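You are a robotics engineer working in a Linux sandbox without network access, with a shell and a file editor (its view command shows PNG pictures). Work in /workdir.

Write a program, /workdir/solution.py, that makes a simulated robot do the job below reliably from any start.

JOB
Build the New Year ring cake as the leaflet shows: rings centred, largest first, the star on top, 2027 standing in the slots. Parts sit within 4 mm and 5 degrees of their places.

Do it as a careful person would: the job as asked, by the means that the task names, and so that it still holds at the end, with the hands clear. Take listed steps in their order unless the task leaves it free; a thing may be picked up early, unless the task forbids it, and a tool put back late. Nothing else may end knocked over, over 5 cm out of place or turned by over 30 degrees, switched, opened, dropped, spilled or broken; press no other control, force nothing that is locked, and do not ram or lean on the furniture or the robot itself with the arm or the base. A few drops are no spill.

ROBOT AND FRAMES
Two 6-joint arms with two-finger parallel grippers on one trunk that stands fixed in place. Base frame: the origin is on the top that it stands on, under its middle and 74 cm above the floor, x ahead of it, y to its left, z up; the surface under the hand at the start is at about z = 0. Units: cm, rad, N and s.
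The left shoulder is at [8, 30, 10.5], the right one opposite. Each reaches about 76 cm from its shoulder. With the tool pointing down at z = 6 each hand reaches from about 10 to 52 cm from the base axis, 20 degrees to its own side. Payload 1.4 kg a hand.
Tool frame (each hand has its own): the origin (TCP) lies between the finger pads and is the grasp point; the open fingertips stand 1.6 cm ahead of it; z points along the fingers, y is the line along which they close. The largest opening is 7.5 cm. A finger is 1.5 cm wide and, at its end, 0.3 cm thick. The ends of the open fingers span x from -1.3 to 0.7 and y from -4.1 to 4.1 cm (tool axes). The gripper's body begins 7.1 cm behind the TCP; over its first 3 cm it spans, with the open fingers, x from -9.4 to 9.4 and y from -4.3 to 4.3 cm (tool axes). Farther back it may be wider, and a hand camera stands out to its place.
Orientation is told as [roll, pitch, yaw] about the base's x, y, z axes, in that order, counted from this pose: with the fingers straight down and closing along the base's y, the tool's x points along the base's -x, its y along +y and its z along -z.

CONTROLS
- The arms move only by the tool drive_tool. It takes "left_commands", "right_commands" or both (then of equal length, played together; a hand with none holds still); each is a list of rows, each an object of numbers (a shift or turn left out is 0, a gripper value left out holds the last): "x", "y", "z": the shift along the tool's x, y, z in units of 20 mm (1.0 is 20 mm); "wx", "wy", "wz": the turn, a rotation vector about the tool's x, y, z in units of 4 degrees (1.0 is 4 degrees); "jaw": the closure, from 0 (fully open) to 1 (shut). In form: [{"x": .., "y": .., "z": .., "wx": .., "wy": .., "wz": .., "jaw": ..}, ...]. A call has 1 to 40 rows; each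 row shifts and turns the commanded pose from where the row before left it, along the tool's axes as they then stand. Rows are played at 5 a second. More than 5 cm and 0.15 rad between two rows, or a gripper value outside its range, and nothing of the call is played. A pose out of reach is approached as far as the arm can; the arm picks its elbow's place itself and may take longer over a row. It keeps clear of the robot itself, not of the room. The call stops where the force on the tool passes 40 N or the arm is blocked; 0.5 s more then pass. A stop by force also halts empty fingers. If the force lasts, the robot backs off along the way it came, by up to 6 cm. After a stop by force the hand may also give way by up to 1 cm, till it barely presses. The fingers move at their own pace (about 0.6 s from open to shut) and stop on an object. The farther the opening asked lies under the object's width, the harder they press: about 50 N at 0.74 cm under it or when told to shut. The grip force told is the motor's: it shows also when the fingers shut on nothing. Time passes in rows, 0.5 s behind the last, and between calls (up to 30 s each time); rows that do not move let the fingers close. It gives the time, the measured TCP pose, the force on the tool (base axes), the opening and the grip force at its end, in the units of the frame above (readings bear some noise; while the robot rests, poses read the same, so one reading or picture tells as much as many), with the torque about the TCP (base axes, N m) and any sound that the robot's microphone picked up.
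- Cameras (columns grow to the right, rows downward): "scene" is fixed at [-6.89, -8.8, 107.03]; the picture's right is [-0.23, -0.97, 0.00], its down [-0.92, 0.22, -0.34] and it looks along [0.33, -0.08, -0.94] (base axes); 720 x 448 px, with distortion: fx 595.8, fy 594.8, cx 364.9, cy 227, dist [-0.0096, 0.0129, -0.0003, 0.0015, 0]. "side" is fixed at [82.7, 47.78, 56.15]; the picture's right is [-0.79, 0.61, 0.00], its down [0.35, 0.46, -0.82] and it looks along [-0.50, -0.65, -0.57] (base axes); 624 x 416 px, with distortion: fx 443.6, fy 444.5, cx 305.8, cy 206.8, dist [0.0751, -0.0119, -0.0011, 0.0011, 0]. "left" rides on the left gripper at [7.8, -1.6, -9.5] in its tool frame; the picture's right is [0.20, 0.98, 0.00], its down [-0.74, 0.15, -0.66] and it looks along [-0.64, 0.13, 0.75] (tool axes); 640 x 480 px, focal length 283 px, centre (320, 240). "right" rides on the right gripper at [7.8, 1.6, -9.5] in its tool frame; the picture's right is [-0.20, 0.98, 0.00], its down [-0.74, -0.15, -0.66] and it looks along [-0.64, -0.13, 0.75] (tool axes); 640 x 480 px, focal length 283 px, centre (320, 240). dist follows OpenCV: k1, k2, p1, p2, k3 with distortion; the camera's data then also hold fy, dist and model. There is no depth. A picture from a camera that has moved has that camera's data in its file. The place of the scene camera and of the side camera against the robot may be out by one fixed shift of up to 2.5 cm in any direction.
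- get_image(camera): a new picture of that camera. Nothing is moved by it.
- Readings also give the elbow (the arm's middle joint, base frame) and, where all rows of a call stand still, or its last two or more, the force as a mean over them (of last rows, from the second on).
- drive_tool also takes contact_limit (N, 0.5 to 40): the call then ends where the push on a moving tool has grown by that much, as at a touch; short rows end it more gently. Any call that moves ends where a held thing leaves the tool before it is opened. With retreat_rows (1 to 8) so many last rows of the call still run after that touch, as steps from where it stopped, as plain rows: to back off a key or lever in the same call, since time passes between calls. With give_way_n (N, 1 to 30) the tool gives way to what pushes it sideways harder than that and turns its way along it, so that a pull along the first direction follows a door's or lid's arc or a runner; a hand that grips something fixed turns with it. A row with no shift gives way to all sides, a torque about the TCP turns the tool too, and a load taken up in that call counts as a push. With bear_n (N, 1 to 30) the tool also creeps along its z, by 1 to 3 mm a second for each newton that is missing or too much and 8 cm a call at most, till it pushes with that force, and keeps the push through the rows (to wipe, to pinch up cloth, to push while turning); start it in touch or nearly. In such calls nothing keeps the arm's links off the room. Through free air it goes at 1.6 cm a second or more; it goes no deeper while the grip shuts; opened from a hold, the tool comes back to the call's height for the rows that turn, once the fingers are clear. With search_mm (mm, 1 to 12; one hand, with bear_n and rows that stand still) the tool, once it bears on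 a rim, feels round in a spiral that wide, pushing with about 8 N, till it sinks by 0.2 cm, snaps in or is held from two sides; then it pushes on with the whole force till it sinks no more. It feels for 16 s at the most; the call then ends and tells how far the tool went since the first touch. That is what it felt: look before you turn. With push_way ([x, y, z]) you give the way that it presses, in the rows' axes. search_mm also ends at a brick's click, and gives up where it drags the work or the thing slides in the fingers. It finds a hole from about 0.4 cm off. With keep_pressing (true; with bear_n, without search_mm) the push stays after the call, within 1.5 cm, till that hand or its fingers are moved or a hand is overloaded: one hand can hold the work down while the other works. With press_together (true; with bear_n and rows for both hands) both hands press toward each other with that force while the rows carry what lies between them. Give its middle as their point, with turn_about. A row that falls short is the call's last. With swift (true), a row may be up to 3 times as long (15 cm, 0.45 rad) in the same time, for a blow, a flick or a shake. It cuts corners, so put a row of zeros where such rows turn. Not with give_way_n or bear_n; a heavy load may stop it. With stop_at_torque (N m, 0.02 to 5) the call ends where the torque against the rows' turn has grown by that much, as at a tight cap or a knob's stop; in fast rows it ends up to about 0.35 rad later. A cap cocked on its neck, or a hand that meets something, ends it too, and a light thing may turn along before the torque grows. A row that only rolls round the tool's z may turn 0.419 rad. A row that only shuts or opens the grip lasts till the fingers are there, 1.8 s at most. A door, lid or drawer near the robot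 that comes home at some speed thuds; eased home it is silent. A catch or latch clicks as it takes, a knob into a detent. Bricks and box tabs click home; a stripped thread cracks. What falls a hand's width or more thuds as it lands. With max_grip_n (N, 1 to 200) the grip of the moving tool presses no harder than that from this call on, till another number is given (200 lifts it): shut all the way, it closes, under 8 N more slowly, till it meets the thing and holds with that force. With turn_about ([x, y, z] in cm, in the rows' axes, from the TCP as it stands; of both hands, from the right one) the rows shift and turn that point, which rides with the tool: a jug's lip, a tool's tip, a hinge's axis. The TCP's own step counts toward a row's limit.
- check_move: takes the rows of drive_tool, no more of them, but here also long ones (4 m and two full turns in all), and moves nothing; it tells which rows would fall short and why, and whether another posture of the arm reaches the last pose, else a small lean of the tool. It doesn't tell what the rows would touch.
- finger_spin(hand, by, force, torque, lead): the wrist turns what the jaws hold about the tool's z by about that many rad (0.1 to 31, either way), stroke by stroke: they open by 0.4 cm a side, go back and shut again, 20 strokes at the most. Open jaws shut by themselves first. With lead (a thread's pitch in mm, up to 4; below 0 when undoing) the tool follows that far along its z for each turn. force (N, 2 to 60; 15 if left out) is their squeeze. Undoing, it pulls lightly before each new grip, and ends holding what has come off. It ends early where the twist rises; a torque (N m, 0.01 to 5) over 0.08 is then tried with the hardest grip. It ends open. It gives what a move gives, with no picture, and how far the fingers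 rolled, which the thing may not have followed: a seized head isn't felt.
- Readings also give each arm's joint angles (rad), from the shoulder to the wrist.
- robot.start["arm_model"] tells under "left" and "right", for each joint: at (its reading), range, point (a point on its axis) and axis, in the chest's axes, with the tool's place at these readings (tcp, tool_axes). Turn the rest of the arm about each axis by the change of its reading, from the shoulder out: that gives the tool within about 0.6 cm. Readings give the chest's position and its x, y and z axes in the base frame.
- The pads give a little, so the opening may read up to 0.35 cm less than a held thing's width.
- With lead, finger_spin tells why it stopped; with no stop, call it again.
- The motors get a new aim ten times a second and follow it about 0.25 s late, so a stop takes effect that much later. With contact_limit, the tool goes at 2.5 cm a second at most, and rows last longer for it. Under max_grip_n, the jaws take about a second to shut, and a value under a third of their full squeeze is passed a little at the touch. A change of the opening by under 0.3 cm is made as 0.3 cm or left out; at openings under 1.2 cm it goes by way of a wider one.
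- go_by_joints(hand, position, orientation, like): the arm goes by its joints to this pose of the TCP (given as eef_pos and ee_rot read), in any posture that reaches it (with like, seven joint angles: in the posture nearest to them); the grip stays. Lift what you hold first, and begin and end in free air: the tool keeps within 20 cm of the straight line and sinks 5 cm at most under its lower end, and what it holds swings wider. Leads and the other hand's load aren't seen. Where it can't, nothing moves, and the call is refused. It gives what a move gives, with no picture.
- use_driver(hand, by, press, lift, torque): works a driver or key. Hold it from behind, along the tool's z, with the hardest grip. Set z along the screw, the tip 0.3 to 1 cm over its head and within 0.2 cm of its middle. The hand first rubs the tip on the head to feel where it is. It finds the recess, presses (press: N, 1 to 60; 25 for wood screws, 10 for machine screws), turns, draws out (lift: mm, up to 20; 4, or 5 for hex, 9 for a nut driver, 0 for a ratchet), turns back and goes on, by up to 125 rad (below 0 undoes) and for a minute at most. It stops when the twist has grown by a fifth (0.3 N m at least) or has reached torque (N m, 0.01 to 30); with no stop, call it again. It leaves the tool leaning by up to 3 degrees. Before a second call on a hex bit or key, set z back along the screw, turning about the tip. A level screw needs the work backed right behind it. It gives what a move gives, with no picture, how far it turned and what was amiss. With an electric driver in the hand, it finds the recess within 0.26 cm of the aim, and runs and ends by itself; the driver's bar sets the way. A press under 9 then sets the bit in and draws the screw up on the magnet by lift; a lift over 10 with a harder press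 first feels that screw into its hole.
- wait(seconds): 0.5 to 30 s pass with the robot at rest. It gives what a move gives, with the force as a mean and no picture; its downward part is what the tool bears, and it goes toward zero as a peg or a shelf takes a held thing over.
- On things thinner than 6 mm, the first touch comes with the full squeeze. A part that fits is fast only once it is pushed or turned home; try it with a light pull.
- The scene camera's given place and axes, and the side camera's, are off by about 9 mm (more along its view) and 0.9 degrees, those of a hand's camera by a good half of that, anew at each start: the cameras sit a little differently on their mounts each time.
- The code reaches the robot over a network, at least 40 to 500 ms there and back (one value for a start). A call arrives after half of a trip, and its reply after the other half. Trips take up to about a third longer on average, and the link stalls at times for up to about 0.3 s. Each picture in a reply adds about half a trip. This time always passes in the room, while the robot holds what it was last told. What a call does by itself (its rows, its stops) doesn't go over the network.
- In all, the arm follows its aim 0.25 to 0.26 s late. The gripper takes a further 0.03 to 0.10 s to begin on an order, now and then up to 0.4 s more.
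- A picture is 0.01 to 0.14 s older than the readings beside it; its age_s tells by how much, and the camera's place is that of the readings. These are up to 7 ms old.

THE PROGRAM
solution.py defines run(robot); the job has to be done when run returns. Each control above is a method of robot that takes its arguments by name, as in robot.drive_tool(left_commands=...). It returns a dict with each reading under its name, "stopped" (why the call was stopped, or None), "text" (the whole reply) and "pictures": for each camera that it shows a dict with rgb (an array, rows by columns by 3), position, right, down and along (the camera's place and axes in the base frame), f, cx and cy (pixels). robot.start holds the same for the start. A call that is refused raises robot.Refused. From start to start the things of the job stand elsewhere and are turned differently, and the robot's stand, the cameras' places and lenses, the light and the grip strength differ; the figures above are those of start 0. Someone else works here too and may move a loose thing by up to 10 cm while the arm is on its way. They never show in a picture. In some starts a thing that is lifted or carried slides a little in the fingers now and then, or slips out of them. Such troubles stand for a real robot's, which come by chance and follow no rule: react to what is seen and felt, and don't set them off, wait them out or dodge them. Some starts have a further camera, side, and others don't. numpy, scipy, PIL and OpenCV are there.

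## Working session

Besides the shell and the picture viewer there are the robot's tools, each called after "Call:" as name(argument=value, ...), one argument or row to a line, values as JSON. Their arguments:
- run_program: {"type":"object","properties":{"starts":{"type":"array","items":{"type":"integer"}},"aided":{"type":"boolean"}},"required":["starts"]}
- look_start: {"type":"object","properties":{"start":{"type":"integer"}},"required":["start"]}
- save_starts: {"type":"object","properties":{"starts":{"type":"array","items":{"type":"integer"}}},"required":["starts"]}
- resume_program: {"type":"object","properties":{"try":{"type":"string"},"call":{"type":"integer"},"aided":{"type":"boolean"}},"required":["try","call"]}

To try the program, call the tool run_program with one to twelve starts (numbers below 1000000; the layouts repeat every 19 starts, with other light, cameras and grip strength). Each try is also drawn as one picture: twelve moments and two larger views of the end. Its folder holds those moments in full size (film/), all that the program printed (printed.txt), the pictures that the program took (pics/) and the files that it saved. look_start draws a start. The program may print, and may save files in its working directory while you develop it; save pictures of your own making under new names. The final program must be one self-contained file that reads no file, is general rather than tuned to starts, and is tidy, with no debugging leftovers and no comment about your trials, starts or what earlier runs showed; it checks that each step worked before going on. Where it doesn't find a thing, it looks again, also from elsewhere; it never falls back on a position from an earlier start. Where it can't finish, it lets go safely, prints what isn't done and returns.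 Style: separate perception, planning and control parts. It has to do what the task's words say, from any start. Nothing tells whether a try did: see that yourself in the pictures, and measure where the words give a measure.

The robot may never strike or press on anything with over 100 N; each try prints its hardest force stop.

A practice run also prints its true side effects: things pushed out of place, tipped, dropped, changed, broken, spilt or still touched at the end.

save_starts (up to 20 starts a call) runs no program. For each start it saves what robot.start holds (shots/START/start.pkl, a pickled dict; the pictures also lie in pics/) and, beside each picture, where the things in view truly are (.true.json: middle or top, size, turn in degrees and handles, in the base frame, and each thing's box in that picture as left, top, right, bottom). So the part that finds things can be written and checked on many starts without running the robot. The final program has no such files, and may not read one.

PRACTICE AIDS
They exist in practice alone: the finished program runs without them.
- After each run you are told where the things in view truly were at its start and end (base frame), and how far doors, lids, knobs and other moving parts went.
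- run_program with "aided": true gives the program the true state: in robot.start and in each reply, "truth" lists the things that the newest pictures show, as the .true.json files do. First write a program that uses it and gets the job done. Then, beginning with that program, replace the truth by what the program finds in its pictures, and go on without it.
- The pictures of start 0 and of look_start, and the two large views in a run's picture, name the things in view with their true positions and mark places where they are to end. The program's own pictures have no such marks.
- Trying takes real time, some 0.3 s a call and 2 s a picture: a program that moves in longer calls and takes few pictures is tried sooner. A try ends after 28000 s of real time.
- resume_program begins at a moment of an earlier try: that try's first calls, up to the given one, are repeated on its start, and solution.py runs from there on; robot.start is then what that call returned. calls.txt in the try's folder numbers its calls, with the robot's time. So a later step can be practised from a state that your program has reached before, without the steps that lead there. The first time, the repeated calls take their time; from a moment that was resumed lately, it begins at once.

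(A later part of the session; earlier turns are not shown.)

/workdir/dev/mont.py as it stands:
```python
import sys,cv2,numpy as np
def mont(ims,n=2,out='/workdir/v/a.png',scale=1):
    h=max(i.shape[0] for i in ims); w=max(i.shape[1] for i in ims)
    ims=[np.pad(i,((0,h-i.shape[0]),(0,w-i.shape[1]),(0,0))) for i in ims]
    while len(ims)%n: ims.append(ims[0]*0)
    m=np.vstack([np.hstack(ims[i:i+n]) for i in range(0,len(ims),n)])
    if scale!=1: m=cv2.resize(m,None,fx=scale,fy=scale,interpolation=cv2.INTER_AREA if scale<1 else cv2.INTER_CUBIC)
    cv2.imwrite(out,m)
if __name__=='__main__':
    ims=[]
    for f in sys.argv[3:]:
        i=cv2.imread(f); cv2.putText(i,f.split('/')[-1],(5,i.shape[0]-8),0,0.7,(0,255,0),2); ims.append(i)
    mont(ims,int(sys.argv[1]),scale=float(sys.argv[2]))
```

```bash
cd /workdir; cat src/46_solid.py src/48_parts_seen.py
```

```text
# ======================================================================================
# Perception: the star and the figures
# ======================================================================================

NOTHING, CREAM, CHOCOLATE, GOLD, CREASE = range(5)


def slab(corners, thickness):
    """The corners of an upright plate, from (right, up) pairs as seen from its front."""
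    return np.array([(x, -right, up) for right, up in corners
                     for x in (-thickness / 2, thickness / 2)])


def stroke(one_side, other_side, thickness=0.8):
    pairs = list(zip(one_side, other_side))
    return [slab([*a, *b], thickness) for a, b in zip(pairs, pairs[1:])]


def bar(left, right, bottom, top, thickness=0.8):
    return slab(itertools.product((left, right), (bottom, top)), thickness)


def turned(*profile):
    """The corners of a round body, from (radius, height) pairs."""
    return np.vstack([circle(20) * radius + height * UP for radius, height in profile])


def star_pieces():
    rim = circle(10)[:, [1, 0]] * np.tile([[2.26], [1.02]], (5, 1)) + (0, 4.56)
    points = [slab([(0, 4.56), rim[k - 1], rim[k], rim[k + 1]], 0.68) for k in range(0, 10, 2)]
    stand = [turned((0.93, 0.0), (0.93, 1.0)), turned((1.7, 1.0), (1.7, 1.9), (0.4, 2.5)),
             turned((0.45, 2.4), (0.45, 3.6))]
    return [(piece, GOLD) for piece in points] + [(piece, CHOCOLATE) for piece in stand]


def figure_pieces(digit):
    if digit == "0":
        right, up = np.sin(np.arange(11) * np.pi / 5), np.cos(np.arange(11) * np.pi / 5)
        strokes = stroke(zip(1.72 * right, 3.16 + 2.62 * up), zip(0.85 * right, 3.16 + 1.68 * up))
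        strokes.append(bar(-0.73, 0.73, 0.78, 1.25))
    elif digit == "2":
        strokes = stroke([(-1.7, 4.27), (-1.02, 5.41), (0.04, 5.75), (1.08, 5.33), (1.58, 4.36),
                          (1.28, 3.35), (-0.82, 1.12)],
                         [(-1.01, 3.88), (-0.48, 4.74), (0, 4.91), (0.46, 4.74), (0.75, 4.32),
                          (0.61, 3.83), (-1.72, 1.52)])
        strokes += [bar(-1.72, 1.64, 1.1, 1.88), bar(-0.73, 0.73, 0.78, 1.25)]
    else:
        strokes = stroke([(1.72, 5.65), (-0.13, 0.92)], [(0.87, 5.72), (-0.98, 0.92)])
        strokes += [bar(-1.71, 1.7, 5.04, 5.82), bar(-0.6, 0.35, 0.78, 1.2)]
    return [(piece, CREAM) for piece in strokes] + [(bar(-1.71, 1.71, 0, 0.8, 0.82), CHOCOLATE)]


class SolidModel:
    """The edges and creases of a body that is made of convex pieces."""

    roughness = 0.5

    def __init__(self, pieces, lowest=0.0, step=0.25):
        self.pieces = [corners for corners, _ in pieces]
        planes, samples = [], []
        for corners, material in pieces:
            hull = ConvexHull(corners)
            planes.append(np.unique(hull.equations.round(5), axis=0))
            normals = hull.equations[:, :3]
            for (face, corner), other in np.ndenumerate(hull.neighbors):
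                if face < other and normals[face] @ normals[other] < 0.9999:
                    start, end = hull.points[np.delete(hull.simplices[face], corner)]
                    count = int(np.ceil(length(end - start) / step))
                    inward = -unit(normals[face] + normals[other])
                    samples.append((Outline.line(start, end, inward, count, 0.0, material),
                                    np.tile(normals[[face, other]], (count, 1, 1))))
        edges = Outline.join([edge for edge, _ in samples])
        high = edges.points[:, 2] >= lowest
        self.all_edges = edges[high]
        self.normals = np.vstack([normals for _, normals in samples])[high]
        sizes = [len(piece) for piece in planes]
        self.planes, self.firsts = np.vstack(planes), np.cumsum([0] + sizes[:-1])
        self.materials = np.repeat([material for _, material in pieces], sizes)

    def first_hit(self, eye, points):
        """On the rays through the points: the first face's normal and material, and how far
        before the point it lies."""
        slope = unit(points - eye) @ self.planes[:, :3].T + 1e-12
        crossing = -(self.planes @ np.r_[eye, 1]) / slope
        enters = np.maximum.reduceat(np.where(slope < 0, crossing, 0), self.firsts, 1)
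        leaves = np.minimum.reduceat(np.where(slope > 0, crossing, np.inf), self.firsts, 1)
        depth = np.where(enters < leaves, enters, 1e6).min(1)
        face = np.abs(crossing - depth[:, None]).argmin(1)
        looks = np.c_[self.planes[face, :3], self.materials[face]] * (depth < 1e6)[:, None]
        return looks, length(points - eye) - depth

    def outline(self, eye):
        facing = (self.normals * (eye - self.all_edges.points)[:, None]).sum(-1) > 0
        sharp = (self.normals[:, 0] * self.normals[:, 1]).sum(1) < 0.6
        rim = self.all_edges[facing.any(1) & (sharp | ~facing.all(1))]
        rim = rim[self.first_hit(eye, rim.points)[1] < 0.05]
        across = unit(np.cross(rim.along, eye - rim.points))
        rim.inward = across * np.where((across * rim.inward).sum(1) < 0, -1, 1)[:, None]
        deeper, inner, outer, farther = (self.first_hit(eye, rim.points + depth * rim.inward)[0]
                                         for depth in (0.14, 0.03, -0.03, -0.14))
        crease = inner[:, 3] == outer[:, 3]
        clear = ((inner[:, 3] == rim.kind) & (length(inner - outer) > 0.9)
                 & (length(outer - farther) < 0.9) & (~crease | (length(inner - deeper) < 0.9)))
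        rim.kind = np.where(crease, CREASE, rim.kind)
        return rim[clear]

    def edges(self, view, pose, outline, pixels, normals, reach):
        """The nearest clear changes of colour that run along the outline; but none if what
        should be cream is as red as wood."""
        levels = scan(view, view.levels, pixels, normals, reach, 1)
        change = length(levels[:, 4:] - levels[:, :-4])
        nearness = 1 - 0.3 * np.linspace(-1, 1, change.shape[1]) ** 2
        offsets, clarity = find_peaks(change / (change + 0.2) * nearness)
        offsets = centred(view, pixels, normals, offsets)
        found = pixels + normals * offsets[:, None]
        across, along = (length(np.diff(scan(view, view.levels, found, way, 0, 1)[:, ::4], axis=1))
                         for way in (normals, normals[:, ::-1] * (1, -1)))
        redness = view.nearest(view.hue, found + 2 * normals)[outline.kind == CREAM, 0]
        wooden = reach <= 2 and (redness > 0.15).sum() > len(redness) / 2
        return offsets, (clarity > 0.27) & (across > 1.7 * along)[:, 0] & (not wooden)

    def score(self, view, outline, poses, roughly=False):
        score = 0.5 * edge_match(view, outline, poses, roughly)
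        for kind, image in ((CREAM, view.blue), (CHOCOLATE, view.cocoa), (GOLD, view.golden)):
            if (chosen := outline.kind == kind).any():
                score += chosen.mean() * contrast(view, image, outline[chosen], poses,
                                                  0.32 if roughly else 0.18, (-0.5, 0.5))
        return score

    def seek(self, view, place, spread):
        return best_of(fit_outline(view, self, place, spread, (4, 3, 2, 2), values)
                       for values in search([view], self, place, spread, 3))


# ======================================================================================
# Perception: parts at rest and in the hand
# ======================================================================================


@cache
def model_of(part, in_holder=False):
    if isinstance(part, Ring):
        return RingModel(part)
    if isinstance(part, Star):
        return SolidModel(star_pieces(), PEG_LENGTH * in_holder)
    return SolidModel(figure_pieces(part.digit), 0.75 * in_holder)


def hide_part(view, part, pose, border=2):
    if isinstance(part, Ring):
        pieces = [turned((part.radius, 0.0), (part.radius, RING_HEIGHT))]
    else:
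        pieces = model_of(part).pieces
    for corners in pieces:
        view.hide(apply(pose, corners), border)


def measure_resting(view, part, guess, doubt, tilt=0.02):
    """The fit of a part that stands within doubt (cm) and tilt of the guess."""
    model = model_of(part, tilt_of(guess) < 0.5)
    if not isinstance(part, Ring):
        foot = shift(*origin(guess))
        spread = np.array([doubt, doubt, 0.06 + 4 * tilt, tilt, tilt, 0.03 + doubt / 10])
        return model.seek(view, lambda values: foot @ from_step(values) @ inverse(foot) @ guess,
                          spread)
    spread = np.array([doubt, doubt, 0.15 + 5 * tilt, tilt, tilt, 1.0])
    fit = model.seek(view, lambda values: guess @ from_step(values * (1, 1, 1, 1, 1, 0))
                     @ turn("z", values[..., 5]), spread)
    fit.pose = fit.pose @ turn("z", -fit.values[5])
    return fit


def measure_heading(view, rings, usual):
    """Which way the rings on one tray face. Each one's icing tells that up to a wave."""
    yaws = usual + span(np.pi / 2, 0.005)
    votes = 0.3 * np.cos(4 * (yaws - usual))
    for ring in rings:
        fit = measure_resting(view, ring, ring.pose, 1.0)
        votes += fit.sound * np.cos(ring.waves * (yaws - yaw_of(ring.pose) - fit.values[5]))
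    return yaws[votes.argmax()]


def measure_stacked(view, ring, guess, doubt):
    """The fit of a ring that lies level in the stack, within doubt (cm) of the guess."""
    start = guess @ shift(z=-0.1)
    fit = model_of(ring).seek(view, lambda values: start @ upright(*np.moveaxis(values, -1, 0)),
                              np.array([doubt, doubt, 0.04, 1.0]))
    fit.pose = guess @ shift(*fit.values[:2])
    return fit


def measure_in_views(views, part, doubt):
    """The mean pose of a part on the board, from the views that show it well; or None.
    Steep views count most, and the part's former place counts too if it agrees with them."""
    if isinstance(part, Ring) and tilt_of(part.pose) < 0.06:
        fits = [measure_stacked(view, part, part.pose, doubt) for view in views]
    else:
        fits = [measure_resting(view, part, part.pose, doubt) for view in views]
        leaning = [measure_resting(view, part, part.pose, doubt, 0.15) for view in views]
        merits = [evidence(views, part, fit.pose).sum() if fit.sound else -np.inf
                  for fit in fits + leaning]
        if max(merits[len(fits):]) > 1.2 * max(0, *merits[:len(fits)]) + 10:
            return straightened((fits + leaning)[np.argmax(merits)].pose)
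    weights = [fit.sound * unit(view.eye - origin(fit.pose))[2] ** 4
               for fit, view in zip(fits, views)]
    if not any(weights):
        return None
    best = fits[np.argmax([fit.support * weight for fit, weight in zip(fits, weights)])].pose
    ways = origin(np.array([part.pose] + [fit.pose for fit in fits])) - origin(best)
    weights = np.r_[0.12, weights] * (length(ways) < 0.5)
    return straightened(shift(*np.average(ways, 0, weights)) @ best)


def board_error(view, board, stack, hiding):
    """What takes the board to where the view has it, or None. hiding lists parts and poses."""
    view = view.moved()
    for part, pose in hiding:
        hide_part(view, part, pose)
    fit = measure_board(view, board, len(stack), 0.15, 0.005)
    return fit.pose @ inverse(board) if fit.share > 0.7 and fit.count > 25 else None


def fixed_view(picture, correction=np.eye(4)):
    pose = shift(*picture["position"])
    pose[:3, :3] = Rotation.from_matrix(
        np.transpose([picture[axis] for axis in ("right", "down", "along")])).as_matrix()
    return View(picture, correction @ pose)


def unlike(part, poses, scores, count):
    """The best few poses that differ well from each other."""
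    chosen = []
    for pose in poses[np.argsort(-scores)]:
        if all(part.distance(pose, other) > 1.0 for other in chosen):
            chosen.append(pose)
        if len(chosen) == count:
            break
    return chosen


def likely_poses(view, part, spots):
    """The poses, of the part's stances at these spots, that stand out most in one view."""
    model, poses, scores = model_of(part), [], []
    spots = spots[view.shows(view.pixels(spots + part.centre))]
    if not len(spots):
        return []
    for stance in part.stances if part.pose is not None else part.level_stances:
        outline = model.outline(apply(inverse(stance), view.eye - spots.mean(0)))
        tried = shift(*spots.T) @ stance
        poses.append(tried[np.argsort(-model.score(view, outline.thinned(32), tried, True))[:40]])
        scores.append(model.score(view, outline.thinned(150), poses[-1], True))
    return unlike(part, np.concatenate(poses), np.concatenate(scores), 20)


def spot_ring(view, ring, spots):
    """For each spot, on what share of its round a level ring of this size stands out there."""
    def standing_out(places, count):
        inner, crest, outer = (
            view.nearest(view.dough, view.pixels(places[:, None] + ring.centre + circle(count) * radius))
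            for radius in (ring.radius - 2.1, ring.middle - 0.1, ring.radius + 0.6))
        return np.clip((crest - np.maximum(inner, outer)) / 0.4, 0, 1).mean(1)

    scores = standing_out(spots, 10)
    best = np.argsort(-scores)[:300]
    return np.bincount(best, standing_out(spots[best], 60), len(spots))


def spot_solids(view, spots):
    """For each spot, how much it stands out from all about it as pale or as chocolate."""
    def standing_out(image, height):
        places = spots + height * UP
        pixels = view.pixels(places)
        about = view.nearest(image, view.pixels(places[:, None] + 2.7 * circle(16)))
        middle = view.nearest(blurred(image, 1.2), pixels)
        return (middle - about.mean(1) - 1.5 * about.std(1)) * view.shows(pixels)

    return np.maximum(standing_out(view.blue, 4.0), standing_out(view.cocoa, 1.0))


def evidence(views, part, pose):
    """In each view, by how many points the outline is borne out more than it is not."""
    model, spread = model_of(part, tilt_of(pose) < 0.2), [0.2] * 3 + [0.02] * 3
    fits = [fit_outline(view, model, around(pose), spread, (5, 3, 2)) for view in views]
    return np.array([fit.count * (1 - 0.5 / max(fit.share, 0.1)) for fit in fits])


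def candidates(views, part, spots):
    """Poses that stand out in one of the last two views, moved to where all views agree."""
    def refined(lead):
        def place(values):
            return lead @ shift(*part.centre) @ from_step(values) @ shift(*-part.centre)

        return place(search(views, model, place, np.repeat([0.25, 0.12], 3))[0])

    model, poses, scores = model_of(part), [], []
    for view in views[-2:]:
        for lead in likely_poses(view, part, spots):
            ray = unit(apply(lead, part.centre) - view.eye)
            poses.append(shift(*np.outer(np.roll(span(2.4, 0.15), 17), ray).T) @ lead)
            scores.append(joint_score(views, model, poses[-1], roughly=True))
    leads = unlike(part, np.concatenate(poses), np.concatenate(scores), 5) if poses else []
    return [refined(lead) for lead in leads]


def recognise(views, parts, spots):
    """The parts and poses near the spots that two views at least bear out and none belies,
    the surest first."""
    found = []
    for part in parts:
        for pose in candidates(views, part, spots):
            support = np.sort(evidence(views, part, pose))
            if support[-2] > 20 and support[0] > -10 and part.body(pose)[:, 2].min() > -0.7:
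                found.append((support.sum(), part, pose))
    return [entry[1:] for entry in sorted(found, key=lambda entry: -entry[0])]


def straightened(pose):
    """The pose without a tilt that is too slight to be told from the errors of measuring."""
    return levelled(pose, pose[2, 3]) if tilt_of(pose) < 0.06 else pose


class Held:
    """Follows a part in the fingers from picture to picture.

    Its values are a step from the planned pinch, a soft part's squash, the direction of
    that, and the turn of a ring's icing. Drift and slip tell by how much they may change,
    and wrench by what factor the search widens when the part is not found within that.
    One picture hardly shows how far off a slim part is, so for that the first and the third
    of these count across and along the camera's ray.
    """

    RING = np.array([[0.05, 0.05, 0.1, 0.04, 0.015, 0.03, 0.02, 0.05, 0.02],
                     [0.45, 0.08, 0.3, 0.06, 0.1, 0.05, 0.05, 0.1, 1.0]])
    BY_EDGES = np.array([[0.08, 0.04, 0.025, 0.015, 0.02, 0.02, 1e-4, 1e-4, 1e-4],
                         [0.45, 0.05, 0.06, 0.06, 0.08, 0.05, 1e-4, 1e-4, 1e-4]])
    BY_FACES = np.array([[0.08, 0.06, 0.025, 0.015, 0.01, 0.008, 1e-4, 1e-4, 1e-4],
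                         [0.45, 0.06, 0.06, 0.015, 0.02, 0.008, 1e-4, 1e-4, 1e-4]])
    WRENCH = np.array([1.3, 1.2, 1.5, 3.0, 2.0, 2.0, 1.5, 1.0, 1.0])
    ALONG_PADS = np.array([1, 0, 1, 0, 1, 0, 1, 1, 1])

    def __init__(self, part, grip, planned, reached):
        self.part = part
        self.pinch = grip.pinch
        self.planned = inverse(planned) @ grip.pinch
        step = to_step(inverse(self.planned) @ inverse(reached) @ grip.pinch)
        self.values = np.r_[step, part.squash, 0.0, 0.0] * self.ALONG_PADS
        self.axes = np.eye(len(self.values))
        self.seen = False
        self.soft, self.flat = isinstance(part, Ring), grip.flat
        self.drift, self.slip = (self.RING if self.soft else
                                 self.BY_FACES if self.flat else self.BY_EDGES)

    @property
    def squash(self):
        return self.values[6]

    @property
    def grasp(self):
        """The tool's pose on the part as that will lie when it is let go."""
        return self.pinch @ inverse(self.planned @ from_step(self.values[:6]))

    @property
    def flat_grasp(self):
        """The same, for a part that a level surface has turned back out of its sag."""
        return self.pinch @ inverse(self.planned @ upright(*self.values[[0, 1, 2, 5]]))

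    def shape(self, values):
        squash = np.tile(np.eye(4), values.shape[:-1] + (1, 1))
        squash[..., 1, 1] = values[..., 6]
        squash = turn("z", values[..., 7]) @ squash @ turn("z", -values[..., 7])
        return (self.planned @ from_step(values[..., :6]) @ squash @ inverse(self.pinch)
                @ turn("z", values[..., 8]))

    def slid(self, view, model, place):
        """Fits that start from slides along the pads: the best one for each height or pitch."""
        outline = outline_in(view, model, place(0 * self.values))
        second, values = (2, span(0.5, 0.25)) if self.soft else (4, span(0.16, 0.08))
        for value in () if len(outline.points) < 9 else (0.0,) if self.flat else values:
            slides = np.zeros((25, len(self.values)))
            slides[:, 0], slides[:, second] = np.linspace(-1.2, 1.2, 25), value
            lead = slides[model.score(view, outline, place(slides)).argmax()]
            fit = fit_outline(view, model, lambda change: place(lead + change),
                              np.minimum(2 * self.drift, self.slip), (4, 3, 2, 2))
            fit.values = fit.values + lead
            yield fit

    def update(self, view, tool, may_jump=True):
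        """Measures the part anew; returns the share of its outline that the view bears out."""
        def place(change):
            return tool @ self.shape(self.values + change @ self.axes)

        if self.flat:
            self.values = self.values * self.ALONG_PADS
        if not self.soft:
            ray = view.eye - apply(tool @ self.shape(self.values), self.part.centre)
            x, _, z = ray @ (tool @ self.planned)[:3, :3]
            self.axes[:3, :3] = turn("y", -np.arctan2(x, z))[:3, :3]
        model = model_of(self.part)
        fit = fit_outline(view, model, place, self.drift, (5, 3, 2))
        if may_jump:
            jumped = best_of([model.seek(view, place, self.slip), *self.slid(view, model, place)])
            gain = 1.03 if self.soft else 1.1
            fit = jumped if jumped.support > gain * fit.support + 3 or not self.seen else fit
        if fit.share < 0.6:
            wrenched = model.seek(view, place, self.WRENCH * self.slip)
            if wrenched.share > 0.65 and wrenched.support > 1.3 * fit.support:
                fit = wrenched
        if fit.share > 0.5:
            self.values, self.seen = self.values + fit.values @ self.axes, True
        return fit.share

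    def sink(self, tool, depth):
        """Takes the part to be so much lower than was thought, along the camera's ray."""
        rise = ((tool @ self.planned)[:3, :3] @ self.axes[2, :3])[2]
        self.values = self.values - self.axes[2] * depth / max(rise, 0.5)
```

```bash
cd /workdir; cat src/40_view.py; cat dev/v1.py dev/st.py
```

```text
# ======================================================================================
# Perception: pictures and the fitting of outlines
# ======================================================================================

DOUGH_HUE = np.array([0.34, 0.62])


def blurred(image, sigma=0.7):
    return cv2.GaussianBlur(image.astype(np.float32), (0, 0), sigma)


class View:
    """A picture, its camera's pose in the world, the pixels that the hand hides, and spheres
    (x, y, z, radius) that stand for other things that may be in the way."""

    def __init__(self, picture, pose):
        self.rgb = picture["rgb"].astype(np.float32)
        self.pose = pose
        self.focal = np.array([picture["f"], picture.get("fy", picture["f"])])
        self.centre = np.array([picture["cx"], picture["cy"]]) - 0.5
        self.distortion = picture.get("dist", [0.0, 0.0])
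        self.hidden = np.ones(self.rgb.shape[:2], np.uint8)
        self.hidden[4:-4, 4:-4] = 0
        self.blockers = np.zeros((0, 4))

    @property
    def eye(self):
        return origin(self.pose)

    def moved(self, correction=np.eye(4)):
        """A copy with a corrected pose, in which more can be hidden."""
        view = copy.copy(self)
        view.pose, view.hidden = correction @ self.pose, self.hidden.copy()
        return view

    def among(self, parts):
        """A copy in which these parts hide what lies behind them."""
        view = copy.copy(self)
        view.blockers = np.vstack([self.blockers] + [part.body(part.pose) for part in parts])
        return view

    def unblocked(self, points):
        rays, centres = points - self.eye, self.blockers[:, :3] - self.eye
        depths = unit(rays) @ centres.T
        pierced = length(centres) ** 2 - depths ** 2 < self.blockers[:, 3] ** 2
        return ~(pierced & (depths < length(rays)[:, None] - 0.5)).any(1)

    @cached_property
    def colour(self):
        return blurred(self.rgb, 0.5)

    @cached_property
    def warmth(self):
        """Red against blue, free of shading: high on cake and gold, low on slate and trays."""
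        red, blue = self.rgb[..., 0], self.rgb[..., 2]
        return blurred((red - blue) / (red + blue + 20))

    @cached_property
    def slate(self):
        """1 on what is dark and cold."""
        return np.clip(1.5 - self.warmth / 0.06, 0, 1) * np.clip(3.5 - self.brightness / 0.2, 0, 1)

    @cached_property
    def glow(self):
        """Red less blue in linear light, in which a blurred edge keeps its place."""
        linear = (self.rgb / 255) ** 2.2
        return blurred(linear[..., 0] - linear[..., 2])

    @cached_property
    def hue(self):
        """Red against green and green against blue, as logarithms."""
        levels = np.log(blurred(self.rgb) + 6)
        return levels[..., :2] - levels[..., 1:]

    @cached_property
    def levels(self):
        return np.log(blurred(self.rgb, 0.6) + 25)

    @cached_property
    def dough(self):
        """About 1 on the rings, half that on gold and wood, and 0 on grey and in deep shade."""
        tint = np.clip((self.hue / DOUGH_HUE).min(2), 0, 1.2)
        lit = np.percentile(self.brightness[tint >= np.percentile(tint, 90)], 70)
        return tint * np.clip(2 * self.brightness / lit - 0.5, 0, 1)

    @cached_property
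    def blue(self):
        return np.log(blurred(self.rgb[..., 2], 0.6) + 20)

    @cached_property
    def cocoa(self):
        """High on what is dark and reddish."""
        return self.hue @ np.float32([0.8, -0.3]) - 0.4 * np.log(blurred(self.rgb[..., 1]) + 20)

    @cached_property
    def golden(self):
        return self.hue[..., 1] - 0.5 * self.hue[..., 0]

    @cached_property
    def icing(self):
        """High on and near thin white lines."""
        lines = cv2.morphologyEx(self.blue, cv2.MORPH_TOPHAT, np.ones((7, 7), np.uint8))
        return blurred(np.clip(lines / 0.3, 0, 1), 2.0)

    @cached_property
    def brightness(self):
        return blurred(self.rgb.max(2) / 255, 0.6)

    @cached_property
    def edge_maps(self):
        """For eight directions, how clearly an edge across them is near: finely and roughly."""
        slopes = np.stack([cv2.Sobel(self.levels, -1, *order) / 4 for order in ((1, 0), (0, 1))], -1)
        size = length(slopes.reshape(*slopes.shape[:2], 6)) + 1e-6
        alignments = length(np.swapaxes(slopes @ np.float32(circle(16)[:8, :2].T), 2, 3))
        edges = (alignments / size[..., None]) ** 8 * np.clip(size / 0.15 - 0.4, 0, 1)[..., None]
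        maps = np.array([blurred(cv2.dilate(edges, np.ones((width, width))), 0.5 * width + 0.5)
                         for width in (1, 3)])
        return maps - 0.7 * maps.mean(-1, keepdims=True)

    def pixels(self, points):
        local = apply(inverse(self.pose), points)
        flat = local[..., :2] / np.maximum(local[..., 2:], 0.5)
        if self.distortion[0]:
            square = np.minimum((flat ** 2).sum(-1, keepdims=True), 1.5)
            flat = flat * (1 + self.distortion[0] * square + self.distortion[1] * square ** 2)
        return flat * self.focal + self.centre

    def indices(self, pixels):
        rows, columns = self.hidden.shape
        return (np.clip(pixels[..., 1] + 0.5, 0, rows - 1).astype(int),
                np.clip(pixels[..., 0] + 0.5, 0, columns - 1).astype(int))

    def nearest(self, image, pixels):
        return image[self.indices(pixels)]

    def sample(self, image, pixels):
        return cv2.remap(image, pixels.astype(np.float32), None, cv2.INTER_LINEAR,
                         borderMode=cv2.BORDER_REPLICATE)

    def shows(self, pixels):
        return self.nearest(self.hidden, pixels) == 0

    def hide(self, points, border=3):
        """Marks the pixels that a convex body with these corners covers."""
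        hull = cv2.convexHull(np.clip(self.pixels(points), -3000, 3000).round().astype(np.int32))
        cv2.fillPoly(self.hidden, [hull], 1)
        cv2.polylines(self.hidden, [hull], True, 1, 2 * border + 1)

    def hide_hand(self, tool, opening):
        for sign, names in itertools.product((-1, 1), (
                ("tip", "nail", "knee", "heel", "back"),
                ("knee", "shoulder", "back", "root", "far root", "far shoulder"))):
            corners = np.array([FINGER[name] for name in names])
            self.hide(apply(tool, (corners + (0, opening / 2, 0)) * (1, sign, 1)))
        self.hide(apply(tool, np.stack(grid((-8.8, 0.0), (-6.5, 6.5), (-12.0, -5.4)), -1)))


@dataclass
class Outline:
    """Points on a thing's edges, the edges' directions, the way inward and each edge's kind."""

    points: np.ndarray
    along: np.ndarray
    inward: np.ndarray
    kind: np.ndarray = 0

    def __post_init__(self):
        self.kind = np.broadcast_to(self.kind, len(self.points))

    @staticmethod
    def line(start, end, inward, count, trim=0.1, kind=0):
        start, end = np.array(start, float), np.array(end, float)
        shares = trim + (1 - 2 * trim) * (np.arange(count) + 0.5) / count
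        return Outline(start + np.outer(shares, end - start),
                       np.tile(unit(end - start), (count, 1)), np.tile(inward, (count, 1)), kind)

    @staticmethod
    def join(pieces):
        return Outline(*map(np.concatenate, zip(*(vars(piece).values() for piece in pieces))))

    def __getitem__(self, chosen):
        return Outline(*(values[chosen] for values in vars(self).values()))

    def thinned(self, count):
        return self[np.linspace(0, len(self.points) - 1, min(count, len(self.points))).astype(int)]

    def seen_in(self, view, pose):
        """The pixels of the points, and unit normals there that point inward."""
        pixels = view.pixels(apply(pose, self.points))
        along = unit(view.pixels(apply(pose, self.points + 0.01 * self.along)) - pixels)
        inward = view.pixels(apply(pose, self.points + 0.01 * self.inward)) - pixels
        normals = along[:, ::-1] * (1, -1)
        return pixels, normals * np.where((normals * inward).sum(1) < 0, -1, 1)[:, None]


def outline_in(view, model, pose):
    """What the view shows of a model's outline."""
    outline = model.outline(apply(np.linalg.inv(pose), view.eye))
    points = apply(pose, outline.points)
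    return outline[view.shows(view.pixels(points)) & view.unblocked(points)]


@dataclass
class Fit:
    """A measured pose, and how many of the outline's visible points bear it out."""

    pose: np.ndarray
    values: np.ndarray
    covariance: np.ndarray = None
    count: int = 0
    share: float = 0.0
    support: float = 0.0

    @property
    def sound(self):
        return self.share > 0.55 and self.count > 25


def scan(view, image, pixels, normals, reach, margin):
    """The image along each normal, in half pixels, out to reach and a margin more."""
    offsets = np.arange(-reach - margin, reach + margin + 0.01, 0.5)
    return view.sample(image, pixels[:, None] + normals[:, None] * offsets[:, None])


def find_peaks(values):
    """For each scan, the offset (px) of its peak from its middle, and the peak's height."""
    best = values.argmax(1)
    inner = np.clip(best, 1, values.shape[1] - 2)
    before, peak, after = (values[np.arange(len(best)), inner + k] for k in (-1, 0, 1))
    fraction = np.clip(0.5 * (before - after) / np.minimum(before - 2 * peak + after, -1e-9), -1, 1)
    return (inner + fraction - (values.shape[1] - 1) / 2) / 2, np.where(best == inner, peak, 0.0)


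def find_steps(view, image, pixels, normals, reach):
    profile = scan(view, image, pixels, normals, reach, 1)
    return find_peaks(profile[:, 4:] - profile[:, :-4])


def centred(view, pixels, normals, offsets):
    """The offsets, moved to where the colour is half way between the edge's two sides."""
    colours = scan(view, view.colour, pixels + normals * offsets[:, None], normals, 2, 0)
    colours = colours - colours[:, :1]
    shares = (colours * colours[:, -1:]).sum(-1) / ((colours[:, -1:] ** 2).sum(-1) + 1e-6)
    return offsets + 2 - np.trapezoid(np.clip(shares, 0, 1), dx=0.5)


def around(pose):
    return lambda values: pose @ from_step(values)


def fit_outline(view, model, place, spread, reaches, values=None):
    """Moves a model till its outline lies on the picture's edges.

    place gives the model's pose for some values, which are expected within spread of zero.
    reaches are the distances (px) within which edges are sought, round by round.
    """
    spread = np.asarray(spread, float)
    values = np.zeros(len(spread)) if values is None else values
    stiffness = np.diag(spread ** -2)
    for reach in reaches:
        pose = place(values)
        outline = outline_in(view, model, pose)
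        if len(outline.points) < 8:
            return Fit(pose, values)
        pixels, normals = outline.seen_in(view, pose)
        offsets, found = model.edges(view, pose, outline, pixels, normals, reach)
        targets = pixels + normals * offsets[:, None]
        scale = max(model.roughness, reach / 5)
        for _ in range(4):
            poses = place(values + 1e-4 * np.eye(len(values) + 1, len(values), -1))
            errors = ((targets - view.pixels(apply(poses, outline.points))) * normals).sum(-1)
            error, slope = errors[0], (errors[0] - errors[1:]) / 1e-4
            weighted = slope * found / (1 + (error / scale) ** 2) / (2 * scale) ** 2
            information = weighted @ slope.T + stiffness
            values = values + np.linalg.solve(information, weighted @ error - stiffness @ values)
    agreeing = found & (np.abs(error) < 2 * model.roughness)
    closeness = found / (1 + (error / model.roughness / 1.5) ** 2)
    return Fit(place(values), values, np.linalg.inv(information), agreeing.sum(), agreeing.mean(),
               closeness.sum() * closeness.mean())


def joint_score(views, model, poses, **options):
    """How well the views together show the model, at poses that are much like the first."""
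    def score(view):
        outline = model.outline(apply(np.linalg.inv(poses[0]), view.eye))
        outline = outline[view.unblocked(apply(poses[0], outline.points))].thinned(130)
        return model.score(view, outline, poses, **options)

    return sum(map(score, views))


def search(views, model, place, spread, leads=1):
    """The values within spread for which the model scores best, by ever narrower draws
    about each of the best first ones."""
    def draw(best, share, count):
        drawn = best[np.arange(count) % len(best)]
        drawn = np.vstack([best, drawn + random.normal(size=drawn.shape) * spread * share])
        return drawn[np.argsort(-joint_score(views, model, place(drawn)))]

    random = np.random.default_rng(0)
    first = draw(np.zeros((1, len(spread))), 1.0, 2000)
    return [draw(draw(first[lead:4 * leads:leads], 0.35, 600)[:8], 0.12, 400)[0]
            for lead in range(leads)]


def best_of(fits):
    return max(fits, key=lambda fit: fit.support)


def mean_shown(view, pixels, values):
    """The mean over the points in view; at least half of all points count."""
    shown = view.shows(pixels)
    return (values * shown).sum(-1) / np.maximum(shown.sum(-1), 0.5 * shown.shape[-1] + 1e-9)


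def edge_match(view, outline, poses, roughly):
    """For poses that are turned alike, how well edges of the picture run along the outline."""
    _, normals = outline.seen_in(view, poses[0])
    directions = np.round(np.arctan2(normals[:, 1], normals[:, 0]) * 8 / np.pi).astype(int) % 8
    pixels = view.pixels(apply(poses, outline.points))
    return mean_shown(view, pixels, view.edge_maps[int(roughly)][(*view.indices(pixels), directions)])


def contrast(view, image, outline, poses, depth, limits=(-np.inf, np.inf)):
    """For each pose, the mean rise of the image across the outline."""
    inner, outer = (view.pixels(apply(poses, outline.points + sign * depth * outline.inward))
                    for sign in (1, -1))
    rise = np.clip(view.nearest(image, inner) - view.nearest(image, outer), *limits)
    return mean_shown(view, inner, rise * view.shows(outer))


from lib import *
import pickle,sys,glob
from mont import mont
np.set_printoptions(precision=2,suppress=True,linewidth=170)
def load(run):
    d=glob.glob(f'/workdir/runs/{run}*')[0] if '_' not in str(run) else f'/workdir/runs/{run}'
    return pickle.load(open(d+'/log.pkl','rb'))['log']
def pic_of(e):
    p=e['pic']
    return dict(p,rgb=cv2.imdecode(p['rgb'],1)) if p['rgb'].ndim<3 else p
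def view_of(e):
    v=View(pic_of(e),e['cam']);v.hide_hand(e['tool'],e['opening']);return v
def draw(v,model,pose,im=None,k=2,col=None):
    if im is None: im=cv2.resize(v.rgb[:,:,::-1].astype('u1'),None,fx=k,fy=k,interpolation=cv2.INTER_CUBIC)
    o=outline_in(v,model,pose)
    if len(o.points)==0: return im
    px,n=o.seen_in(v,pose);d,f=model.edges(v,pose,o,px,n,2);ok=f&(np.abs(d)<2*model.roughness)
    for p,s in zip(px,ok):
        cv2.circle(im,tuple(((p+.5)*k-.5).round().astype(int).tolist()),1,col or ((0,255,0) if s else (255,0,255)),-1)
    return im
def tile(ims,cols,path='/workdir/v/a.png'):
    h=max(i.shape[0] for i in ims);w=max(i.shape[1] for i in ims);rows=-(-len(ims)//cols)
    out=np.zeros((rows*h,cols*w,3),'u1')
    for k,i in enumerate(ims): out[k//cols*h:k//cols*h+i.shape[0],k%cols*w:k%cols*w+i.shape[1]]=i
    cv2.imwrite(path,out)
if __name__=='__main__':
    L=load(sys.argv[1]);ims=[]
    for i in map(int,sys.argv[2:]):
        im=np.ascontiguousarray(pic_of(L[i])['rgb'][:,:,::-1]);cv2.putText(im,str(i),(5,20),0,.7,(0,255,255),2);ims.append(im)
    tile(ims,2 if len(ims)<5 else 3)
from v1 import *
import lib
def state(run,k):
    s=pickle.load(open(f'/workdir/runs/{run}/states.pkl','rb'))[k]
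    class R: pass
    r=R();r.start=dict(pickle.load(open('/workdir/shots/0/start.pkl','rb')),arm_model=s['model'])
    b=Builder(r);t=b.table
    for p,d in zip(t.parts,s['parts']): vars(p).update(d)
    vars(t).update(s['table']);b.figures=[t.parts[i] for i in s['figures']]
    for a,d in zip(b.arms,s['arms']): vars(a.calibration).update(d.pop('cal'));vars(a).update(d);a.readings=a.aim
    return b
```

```bash
cd /workdir; cat dev/h.py; cat dev/resume.sh dev/build.sh dev/tr.sh dev/sum.sh; ls runs | tail -30; nproc
```

```text
# ---- dev harness: logging
import re, pickle, builtins, traceback, time as _time
np.set_printoptions(precision=2, suppress=True, linewidth=190)
_f = open('trace.txt', 'w')
TIME_ALLOWED = 2000.0
LOG = []; LAST = {}; TRUTH = {}; CUR = {}
def tr(*a): builtins.print('%4.0f' % LAST.get('time', 0), *a, file=_f, flush=True)
def print(*a): tr('!!', *a); builtins.print(*a)
def _key(t):
    return t['name'] + ('%.1f' % max(t['size']) if 'ring' in t['name'] else '')
def _merge(tt):
    twos = [t for t in tt if 'two' in t['name']]
    new = {_key(t): t for t in tt if 'two' not in t['name']}
    if 'two0' not in TRUTH:
        new.update({'two%d' % i: t for i, t in enumerate(twos)})
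    else:
        ks = [k for k in ('two0', 'two1') if k in TRUTH]
        best = min(itertools.permutations(('two0', 'two1'), len(twos)), key=lambda p: sum(length(np.subtract(TRUTH[k]['centre'], t['centre'])) if k in TRUTH else 5 for k, t in zip(p, twos)))
        new.update(dict(zip(best, twos)))
    for k, t in new.items():
        if k in TRUTH and k != CUR.get('key') and (length(np.subtract(TRUTH[k]['centre'], t['centre'])) > .25 or abs(TRUTH[k]['tilt'] - t['tilt']) > 4):
            tr('   ** MOVED', k, TRUTH[k]['centre'], TRUTH[k]['yaw'], '->', t['centre'], t['yaw'], 'tilt', t['tilt'])
        TRUTH[k] = t
def key_of(p):
    if isinstance(p, Ring): return 'almond ring%.1f' % (2 * p.radius)
    if isinstance(p, Star): return 'chocolate star topper'
    if p.digit != '2': return 'chocolate figure ' + {'0': 'zero', '7': 'seven'}[p.digit]
    at = CUR.get('at') if CUR.get('part') is p else None
    at = p.pose if at is None else at
    return min(('two0', 'two1'), key=lambda k: length(TRUTH[k]['centre'] - apply(at, p.centre)) if k in TRUTH and at is not None else 99)
def _pair(table): CUR['at'] = None
def true_board():
    B = TRUTH['slate cake board']; return upright(*B['centre'][:2], 0, np.radians(B['yaw'] + 90))
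def true_of(p):
    return TRUTH.get(key_of(p)) if TRUTH else None
def err(p, pose):
    t = true_of(p)
    CUR['at'] = pose if CUR.get('part') is p else CUR.get('at'); t = true_of(p)
    if isinstance(p, Figure) and p.digit == '2' and TRUTH: t = min((TRUTH[k] for k in ('two0', 'two1') if k in TRUTH), key=lambda t: length(t['centre'] - apply(pose, p.centre)))
    if not t: return ''
    c = apply(CUR['table'].board @ inverse(true_board()), t['centre'])
    mid = {Ring: .7, Star: 3.45, Figure: 2.9}[type(p)]
    return 'err %s T%d/%d' % (apply(pose, mid * UP) - c, np.degrees(tilt_of(pose)), t['tilt'])
def off(p):
    t = true_of(p)
    if not t: return ''
    g = p.goal(true_board()); return 'OFF %s z%.1f T%d Y%d' % ((t['centre'] - origin(g))[:2], t['foot_top_z'][0] - g[2, 3], t['tilt'], t['yaw'] - TRUTH['slate cake board']['yaw'])
_note = Arm.note
def note(self, reply):
    _note(self, reply); LAST.update(reply)
    if hasattr(self, 'aim') and re.search('short|reach|clear of', reply.get('text', '')): tr('   TEXT', reply['text'][:230].replace('\n', ' '))
    if reply.get('truth'): _merge(reply['truth'])
Arm.note = note
_picture = Arm.picture
def picture(self):
    reply = self.robot.get_image(camera=self.side); pic = reply['pictures'][self.side]
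    if reply.get('truth'): _merge(reply['truth'])
    p = CUR.get('part'); table = CUR['table']
    LOG.append(dict(tag=CUR.get('tag'), side=self.side, pic=dict(pic, rgb=cv2.imencode('.png', pic['rgb'], [cv2.IMWRITE_PNG_COMPRESSION, 1])[1]), q=self.readings, cam=self.calibration.camera(self.readings), tool=self.tool, opening=self.opening, truth=dict(TRUTH), time=LAST['time'],
                    part=table.parts.index(p) if p else None, poses=[q.pose for q in table.parts], board=table.board))
    return pic
Arm.picture = picture
def wrap_method(cls, name, after=None, before=None):
    f = getattr(cls, name)
    def g(self, *a, **k):
        old = CUR.get('tag'); CUR['tag'] = name
        if before: before(self, *a, **k)
        try: r = f(self, *a, **k)
        finally: CUR['tag'] = old
        if after: after(self, r, *a, **k)
        return r
    setattr(cls, name, g)
_measure_resting = measure_resting
def measure_resting(view, part, guess, doubt, tilt=0.02):
    f = _measure_resting(view, part, guess, doubt, tilt)
    if CUR.get('tag') in ('examine', 'inspect'): CUR.setdefault('fits', []).append('%s %.2f/%d' % (part.name[-4:], f.share, f.count)); return f
    tr('    #%d rest %.1f  %.2f/%d' % (len(LOG) - 1, doubt, f.share, f.count), 'step', origin(f.pose) - origin(guess), err(part, f.pose), off(part) if CUR.get('done') else '')
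    return f
measure_resting_dev = measure_resting
_update = Held.update
def update(self, view, tool, may_jump=True):
    before = self.values.copy(); s = _update(self, view, tool, may_jump); a = CUR['arm']
    LOG[-1].update(held=before, after=self.values.copy(), planned=self.planned, pinch=self.pinch)
    tr('    #%d held %.2f' % (len(LOG) - 1, s), '%.2f/%.0f' % (a.opening, LAST[a.side + '_grip_force']), self.values[:7], err(self.part, tool @ self.shape(self.values)), off(self.part) if length(origin(tool)[:2] - origin(CUR['h'].goal)[:2]) < 10 else '')
    return s
Held.update = update
def _start(self):
    CUR['at'] = None; CUR.update(part=self.part, key=key_of(self.part) if TRUTH else None, arm=self.arm, h=self, done=False); g = self.plan.grasp
    tr(self.part.name, self.arm.side, 'cost %.1f width %.1f pitch %.1f' % (self.plan.cost, self.grip.width, np.arctan2(g[2, 0], -g[2, 2])), origin(self.part.pose), '->', origin(self.goal))
wrap_method(Handling, 'run', before=_start)
wrap_method(Pushing, 'run', before=lambda self: (_start(self), tr('    PUSH', off(self.part))))
def _tower(): return ' '.join('%s%s' % (p.name[4:8], off(p)[4:].split(' z')[0]) for p in CUR['table'].stack()[-4:])
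wrap_method(Pushing, 'sight', after=lambda self, r, d: tr('        #%d judged' % (len(LOG) - 1), origin(self.part.pose) - origin(self.plan.goal), CUR.pop('b', ''), _tower()))
def _pushed(self, r, tool, way):
    if TRUTH: self.note(self.robot.wait(seconds=.5))
    tr('    pushed, left', origin(tool) - origin(self.tool), 'to go %.2f' % ((origin(CUR['h'].pick) - origin(tool)) @ -way), np.array(LAST[self.side + '_ft_force']), _tower())
wrap_method(Arm, 'push', after=_pushed)
wrap_method(Handling, 'let_go', before=lambda self: CUR.update(done=True))
wrap_method(Handling, 'track')
wrap_method(Arm, 'lower', after=lambda self, r, tool, *a: tr('    lowered to %.2f' % (self.tool[2, 3] - tool[2, 3]), np.array(LAST[self.side + '_ft_force'])))
for _c in (Handling, StarHandling): wrap_method(_c, 'find_seat', after=lambda self, r, v, s: tr('        seat', r if r is None else origin(r) - origin(s), CUR.pop('b', '')))
wrap_method(Handling, 'sight', after=lambda self, r, d: tr('        judged', origin(self.part.pose) - origin(self.part.goal(self.table.board)), CUR.pop('b', '')) if CUR['done'] else 0)
_measure_board = measure_board
def measure_board(*a):
    f = _measure_board(*a); CUR['b'] = 'board %.2f/%d' % (f.share, f.count); return f
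wrap_method(Arm, 'calibrate', after=lambda self, r, t: tr('calibrated', self.side, len(self.calibration.sightings), self.calibration.values[:2], np.degrees(self.calibration.values[2:8])))
_evidence = evidence
def evidence(v, p, pose):
    r = _evidence(v, p, pose); CUR.setdefault('ev', []).extend(['%s:%s' % (p.name.replace(' cm ring', '').split()[-1], '/'.join('%d' % x for x in r))] * int(r.max() > 15)); return r
_recognise = recognise
def recognise(*a):
    r = _recognise(*a); fits = CUR.pop('fits', [])
    CUR['lost'] = [p for p in CUR['table'].parts if p.lost]; tr('    #%d recognise' % (len(LOG) - 1), *CUR.pop('ev', []))
    return r
wrap_method(Scout, 'examine', after=lambda *a: [tr('      found', p.name, origin(p.pose), 'Y%d' % np.degrees(yaw_of(p.pose)), err(p, p.pose)) for p in CUR['lost'] if not p.lost])
wrap_method(Scout, 'look_at', before=lambda self, t, b, *a: tr('look_at', t, len(b)))
_measure_heading = measure_heading
def measure_heading(v, rings, u):
    CUR['tag'] = 'examine'; y = _measure_heading(v, rings, u); CUR['tag'] = None; tr('heading %.1f' % np.degrees(y), (true_of(rings[0]) or {}).get('yaw'), *CUR.pop('fits', [])); return y
_fixed_view = fixed_view
def fixed_view(pic, c):
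    v = _fixed_view(pic, c); LOG.append(dict(tag='scene', pic=dict(pic, rgb=cv2.imencode('.png', pic['rgb'])[1]), truth=dict(TRUTH), cam=v.pose)); return v
_init = Builder.__init__
def init(self, robot): _init(self, robot); CUR['table'] = self.table; CUR['builder'] = self
Builder.__init__ = init
def _inspected(self, r):
    tr('   inspected #%d' % (len(LOG) - 1), *['%s:%s' % (p.name.replace(' cm ring', '').split()[-1], 'LOST' if p.lost else '%.2f' % p.offset(self.table.board)[0] + ('/' + err(p, p.pose)[4:] if TRUTH and 0 else '')) for p in self.table.parts if p.pose is not None and self.table.over_board(p.pose)])
wrap_method(Scout, 'inspect', after=_inspected, before=lambda self: CUR.update(key=None))
_measure_stacked = measure_stacked
def measure_stacked(view, ring, guess, doubt):
    f = _measure_stacked(view, ring, guess, doubt)
    if CUR.get('tag') != 'inspect': tr('        stacked', ring.name[4:8], '%.2f/%d' % (f.share, f.count), f.values[:2], err(ring, f.pose))
    return f
def _tip(self):
    tr('        tip %.2f' % (fingertip_height(self.arm.tool, self.arm.opening) - self.goal[2, 3]), 'hover %.2f' % self.hover)
wrap_method(RingHandling, 'align', after=lambda self, r, s: _tip(self))
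class Proxy:
    def __init__(self, robot): self.__dict__.update(_r=robot, start=robot.start, Refused=robot.Refused, count=0)
    def __getattr__(self, name):
        def call(**k):
            self.count += 1
            return getattr(self._r, name)(**k)
        return call
STATES = []; RESUME = None; RESUMES = []; FULL = None; DROP = {}
PART_KEYS = ('pose', 'home', 'lost', 'slot', 'moves', 'nudges', 'failed_picks')
def _checkpoint(self):
    t = self.table
    STATES.append(copy.deepcopy(dict(call=self.robot.count, time=LAST['time'], model=self.robot.start['arm_model'], cams=list(self.scout.corrections), corrections=self.scout.corrections,
        parts=[{k: v for k, v in vars(p).items() if k in PART_KEYS} for p in t.parts], table={k: getattr(t, k) for k in ('board', 'ground', 'trays', 'in_doubt')}, figures=[t.parts.index(f) for f in self.figures],
        arms=[dict({k: getattr(a, k) for k in ('aim', 'friction', 'handicap')}, cal=vars(a.calibration)) for a in self.arms], truth=TRUTH)))
    tr('-- state %d call %d' % (len(STATES) - 1, self.robot.count))
wrap_method(Builder, 'step', before=_checkpoint)
def _restore(self):
    s = RESUME; t = self.table
    for p, d in zip(t.parts, s['parts']): vars(p).update(d)
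    vars(t).update(s['table']); self.figures = [t.parts[i] for i in s['figures']]; self.scout.corrections = s['corrections']; TRUTH.update(s['truth'])
    for a, d in zip(self.arms, s['arms']): vars(a.calibration).update(d.pop('cal')); vars(a).update(d)
_run = run
def run(robot):
    global RESUME
    robot = Proxy(robot)
    if robot.start['time'] > 1: RESUME = min(RESUMES, key=lambda s: abs(s['time'] - robot.start['time']))
    DROP.update(eval(((RESUME['drop'] if RESUME else FULL) or '{}')))
    DROP.setdefault('seed', int(abs(sum(robot.start['left_eef_pos'])) * 1000))
    if RESUME:
        robot.count = RESUME['call']; robot.start = dict(robot.wait(seconds=.5), arm_model=RESUME['model'], pictures=dict.fromkeys(RESUME['cams']))
        Arm.wake = lambda self: None; Scout.survey = lambda self: _restore(CUR['builder'])
    _merge(robot.start.get('truth', [])); t0 = _time.process_time()
    try: _run(robot)
    except Exception: tr(traceback.format_exc()); builtins.print(traceback.format_exc()[-300:])
    finally:
        CUR['key'] = None; b = CUR['builder']
        if TRUTH:
            b.arms[0].note(robot.wait(seconds=.5))
            _pair(b.table)
            for p in b.table.parts: tr('END', p.name, off(p))
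        tr('cpu %.0f' % (_time.process_time() - t0))
        pickle.dump(STATES, open('states.pkl', 'wb'))
        pickle.dump(dict(log=LOG, cal={a.side: (a.calibration.seen_mount, a.calibration.values) for a in b.arms}), open('log.pkl', 'wb'))
#!/bin/bash
# resume.sh "RUN STATE [DROPDICT]" ...   (extra: env FULL=dropdict for unresumed runs)
cd /workdir; python3 - "$@" <<'PY'
import pickle,sys,base64,os
out=[]
for a in sys.argv[1:]:
    run,k,*drop=a.split(None,2)
    S=pickle.load(open(f'/workdir/runs/{run}/states.pkl','rb'));s=S[int(k)]
    for p,q in zip(s['parts'],S[1]['parts'] if len(S)>1 else s['parts']):
        if 'home' not in p and p['moves']: p['home']=q['pose']
    s['drop']=drop[0] if drop else None
    print(run,'call',s['call'],'time',s['time']);out.append(s)
open('/workdir/dev/_res.py','w').write('import base64\nRESUMES = pickle.loads(base64.b64decode(%r))\nFULL = %r\n'%(base64.b64encode(pickle.dumps(out)),os.environ.get('FULL')))
PY
dev/build.sh dev/h.py dev/_res.py dev/drop.py
#!/bin/bash
# build.sh [extra.py]
cd /workdir; cat src/[0-9]*.py > dev/lib.py; cat dev/lib.py $@ > solution.py; python3 -m py_compile solution.py
#!/bin/bash
# tr.sh RUN FROM TO [pattern to leave out]
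awk -v a=${2:-0} -v b=${3:-9999} '$1>=a && $1<=b' /workdir/runs/$1*/trace.txt | grep -vE "${4:-rest 0.6|-- state}" | tr -s ' ' | cut -c1-165
#!/bin/bash
# sum.sh run-prefix : condensed traces
for d in /workdir/runs/$1*; do echo "== $(basename $d)"; grep -E '!!|MOVED|inspected|Error' $d/trace.txt | cut -c1-170
python3 - $d <<'PY'
import sys,re,numpy as np
L=open(sys.argv[1]+'/trace.txt').read().split('\n')
o=[]
for l in L:
    m=re.search(r'END .*OFF \[(.*)\] z(\S+) T(\d+) Y(\S+)',l)
    if m:
        d=np.hypot(*map(float,m[1].split()));y=(int(m[4])+90)%180-90
        o.append('%.0f'%(10*d)+('z'+m[2] if abs(float(m[2]))>.15 else '')+('T'+m[3] if int(m[3])>1 else '')+('Y%d'%y if 'ring' not in l and abs(y)>1 else ''))
print('END mm:',' '.join(o),'| moves',sum(' cost ' in l for l in L),'lowers',sum('lowered' in l for l in L),L[-2])
PY
done
050_start226
051_start210
051_start215
051_start219
051_start222
051_start223
051_start226
052_start210
052_start215
052_start219
052_start222
052_start223
052_start226
053_start215
053_start219
053_start226
054_start304
054_start307
054_start309
054_start310
054_start312
054_start313
054_start314
054_start315
054_start316
054_start319
054_start320
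054_start322
055_start315
056_start316
2
```

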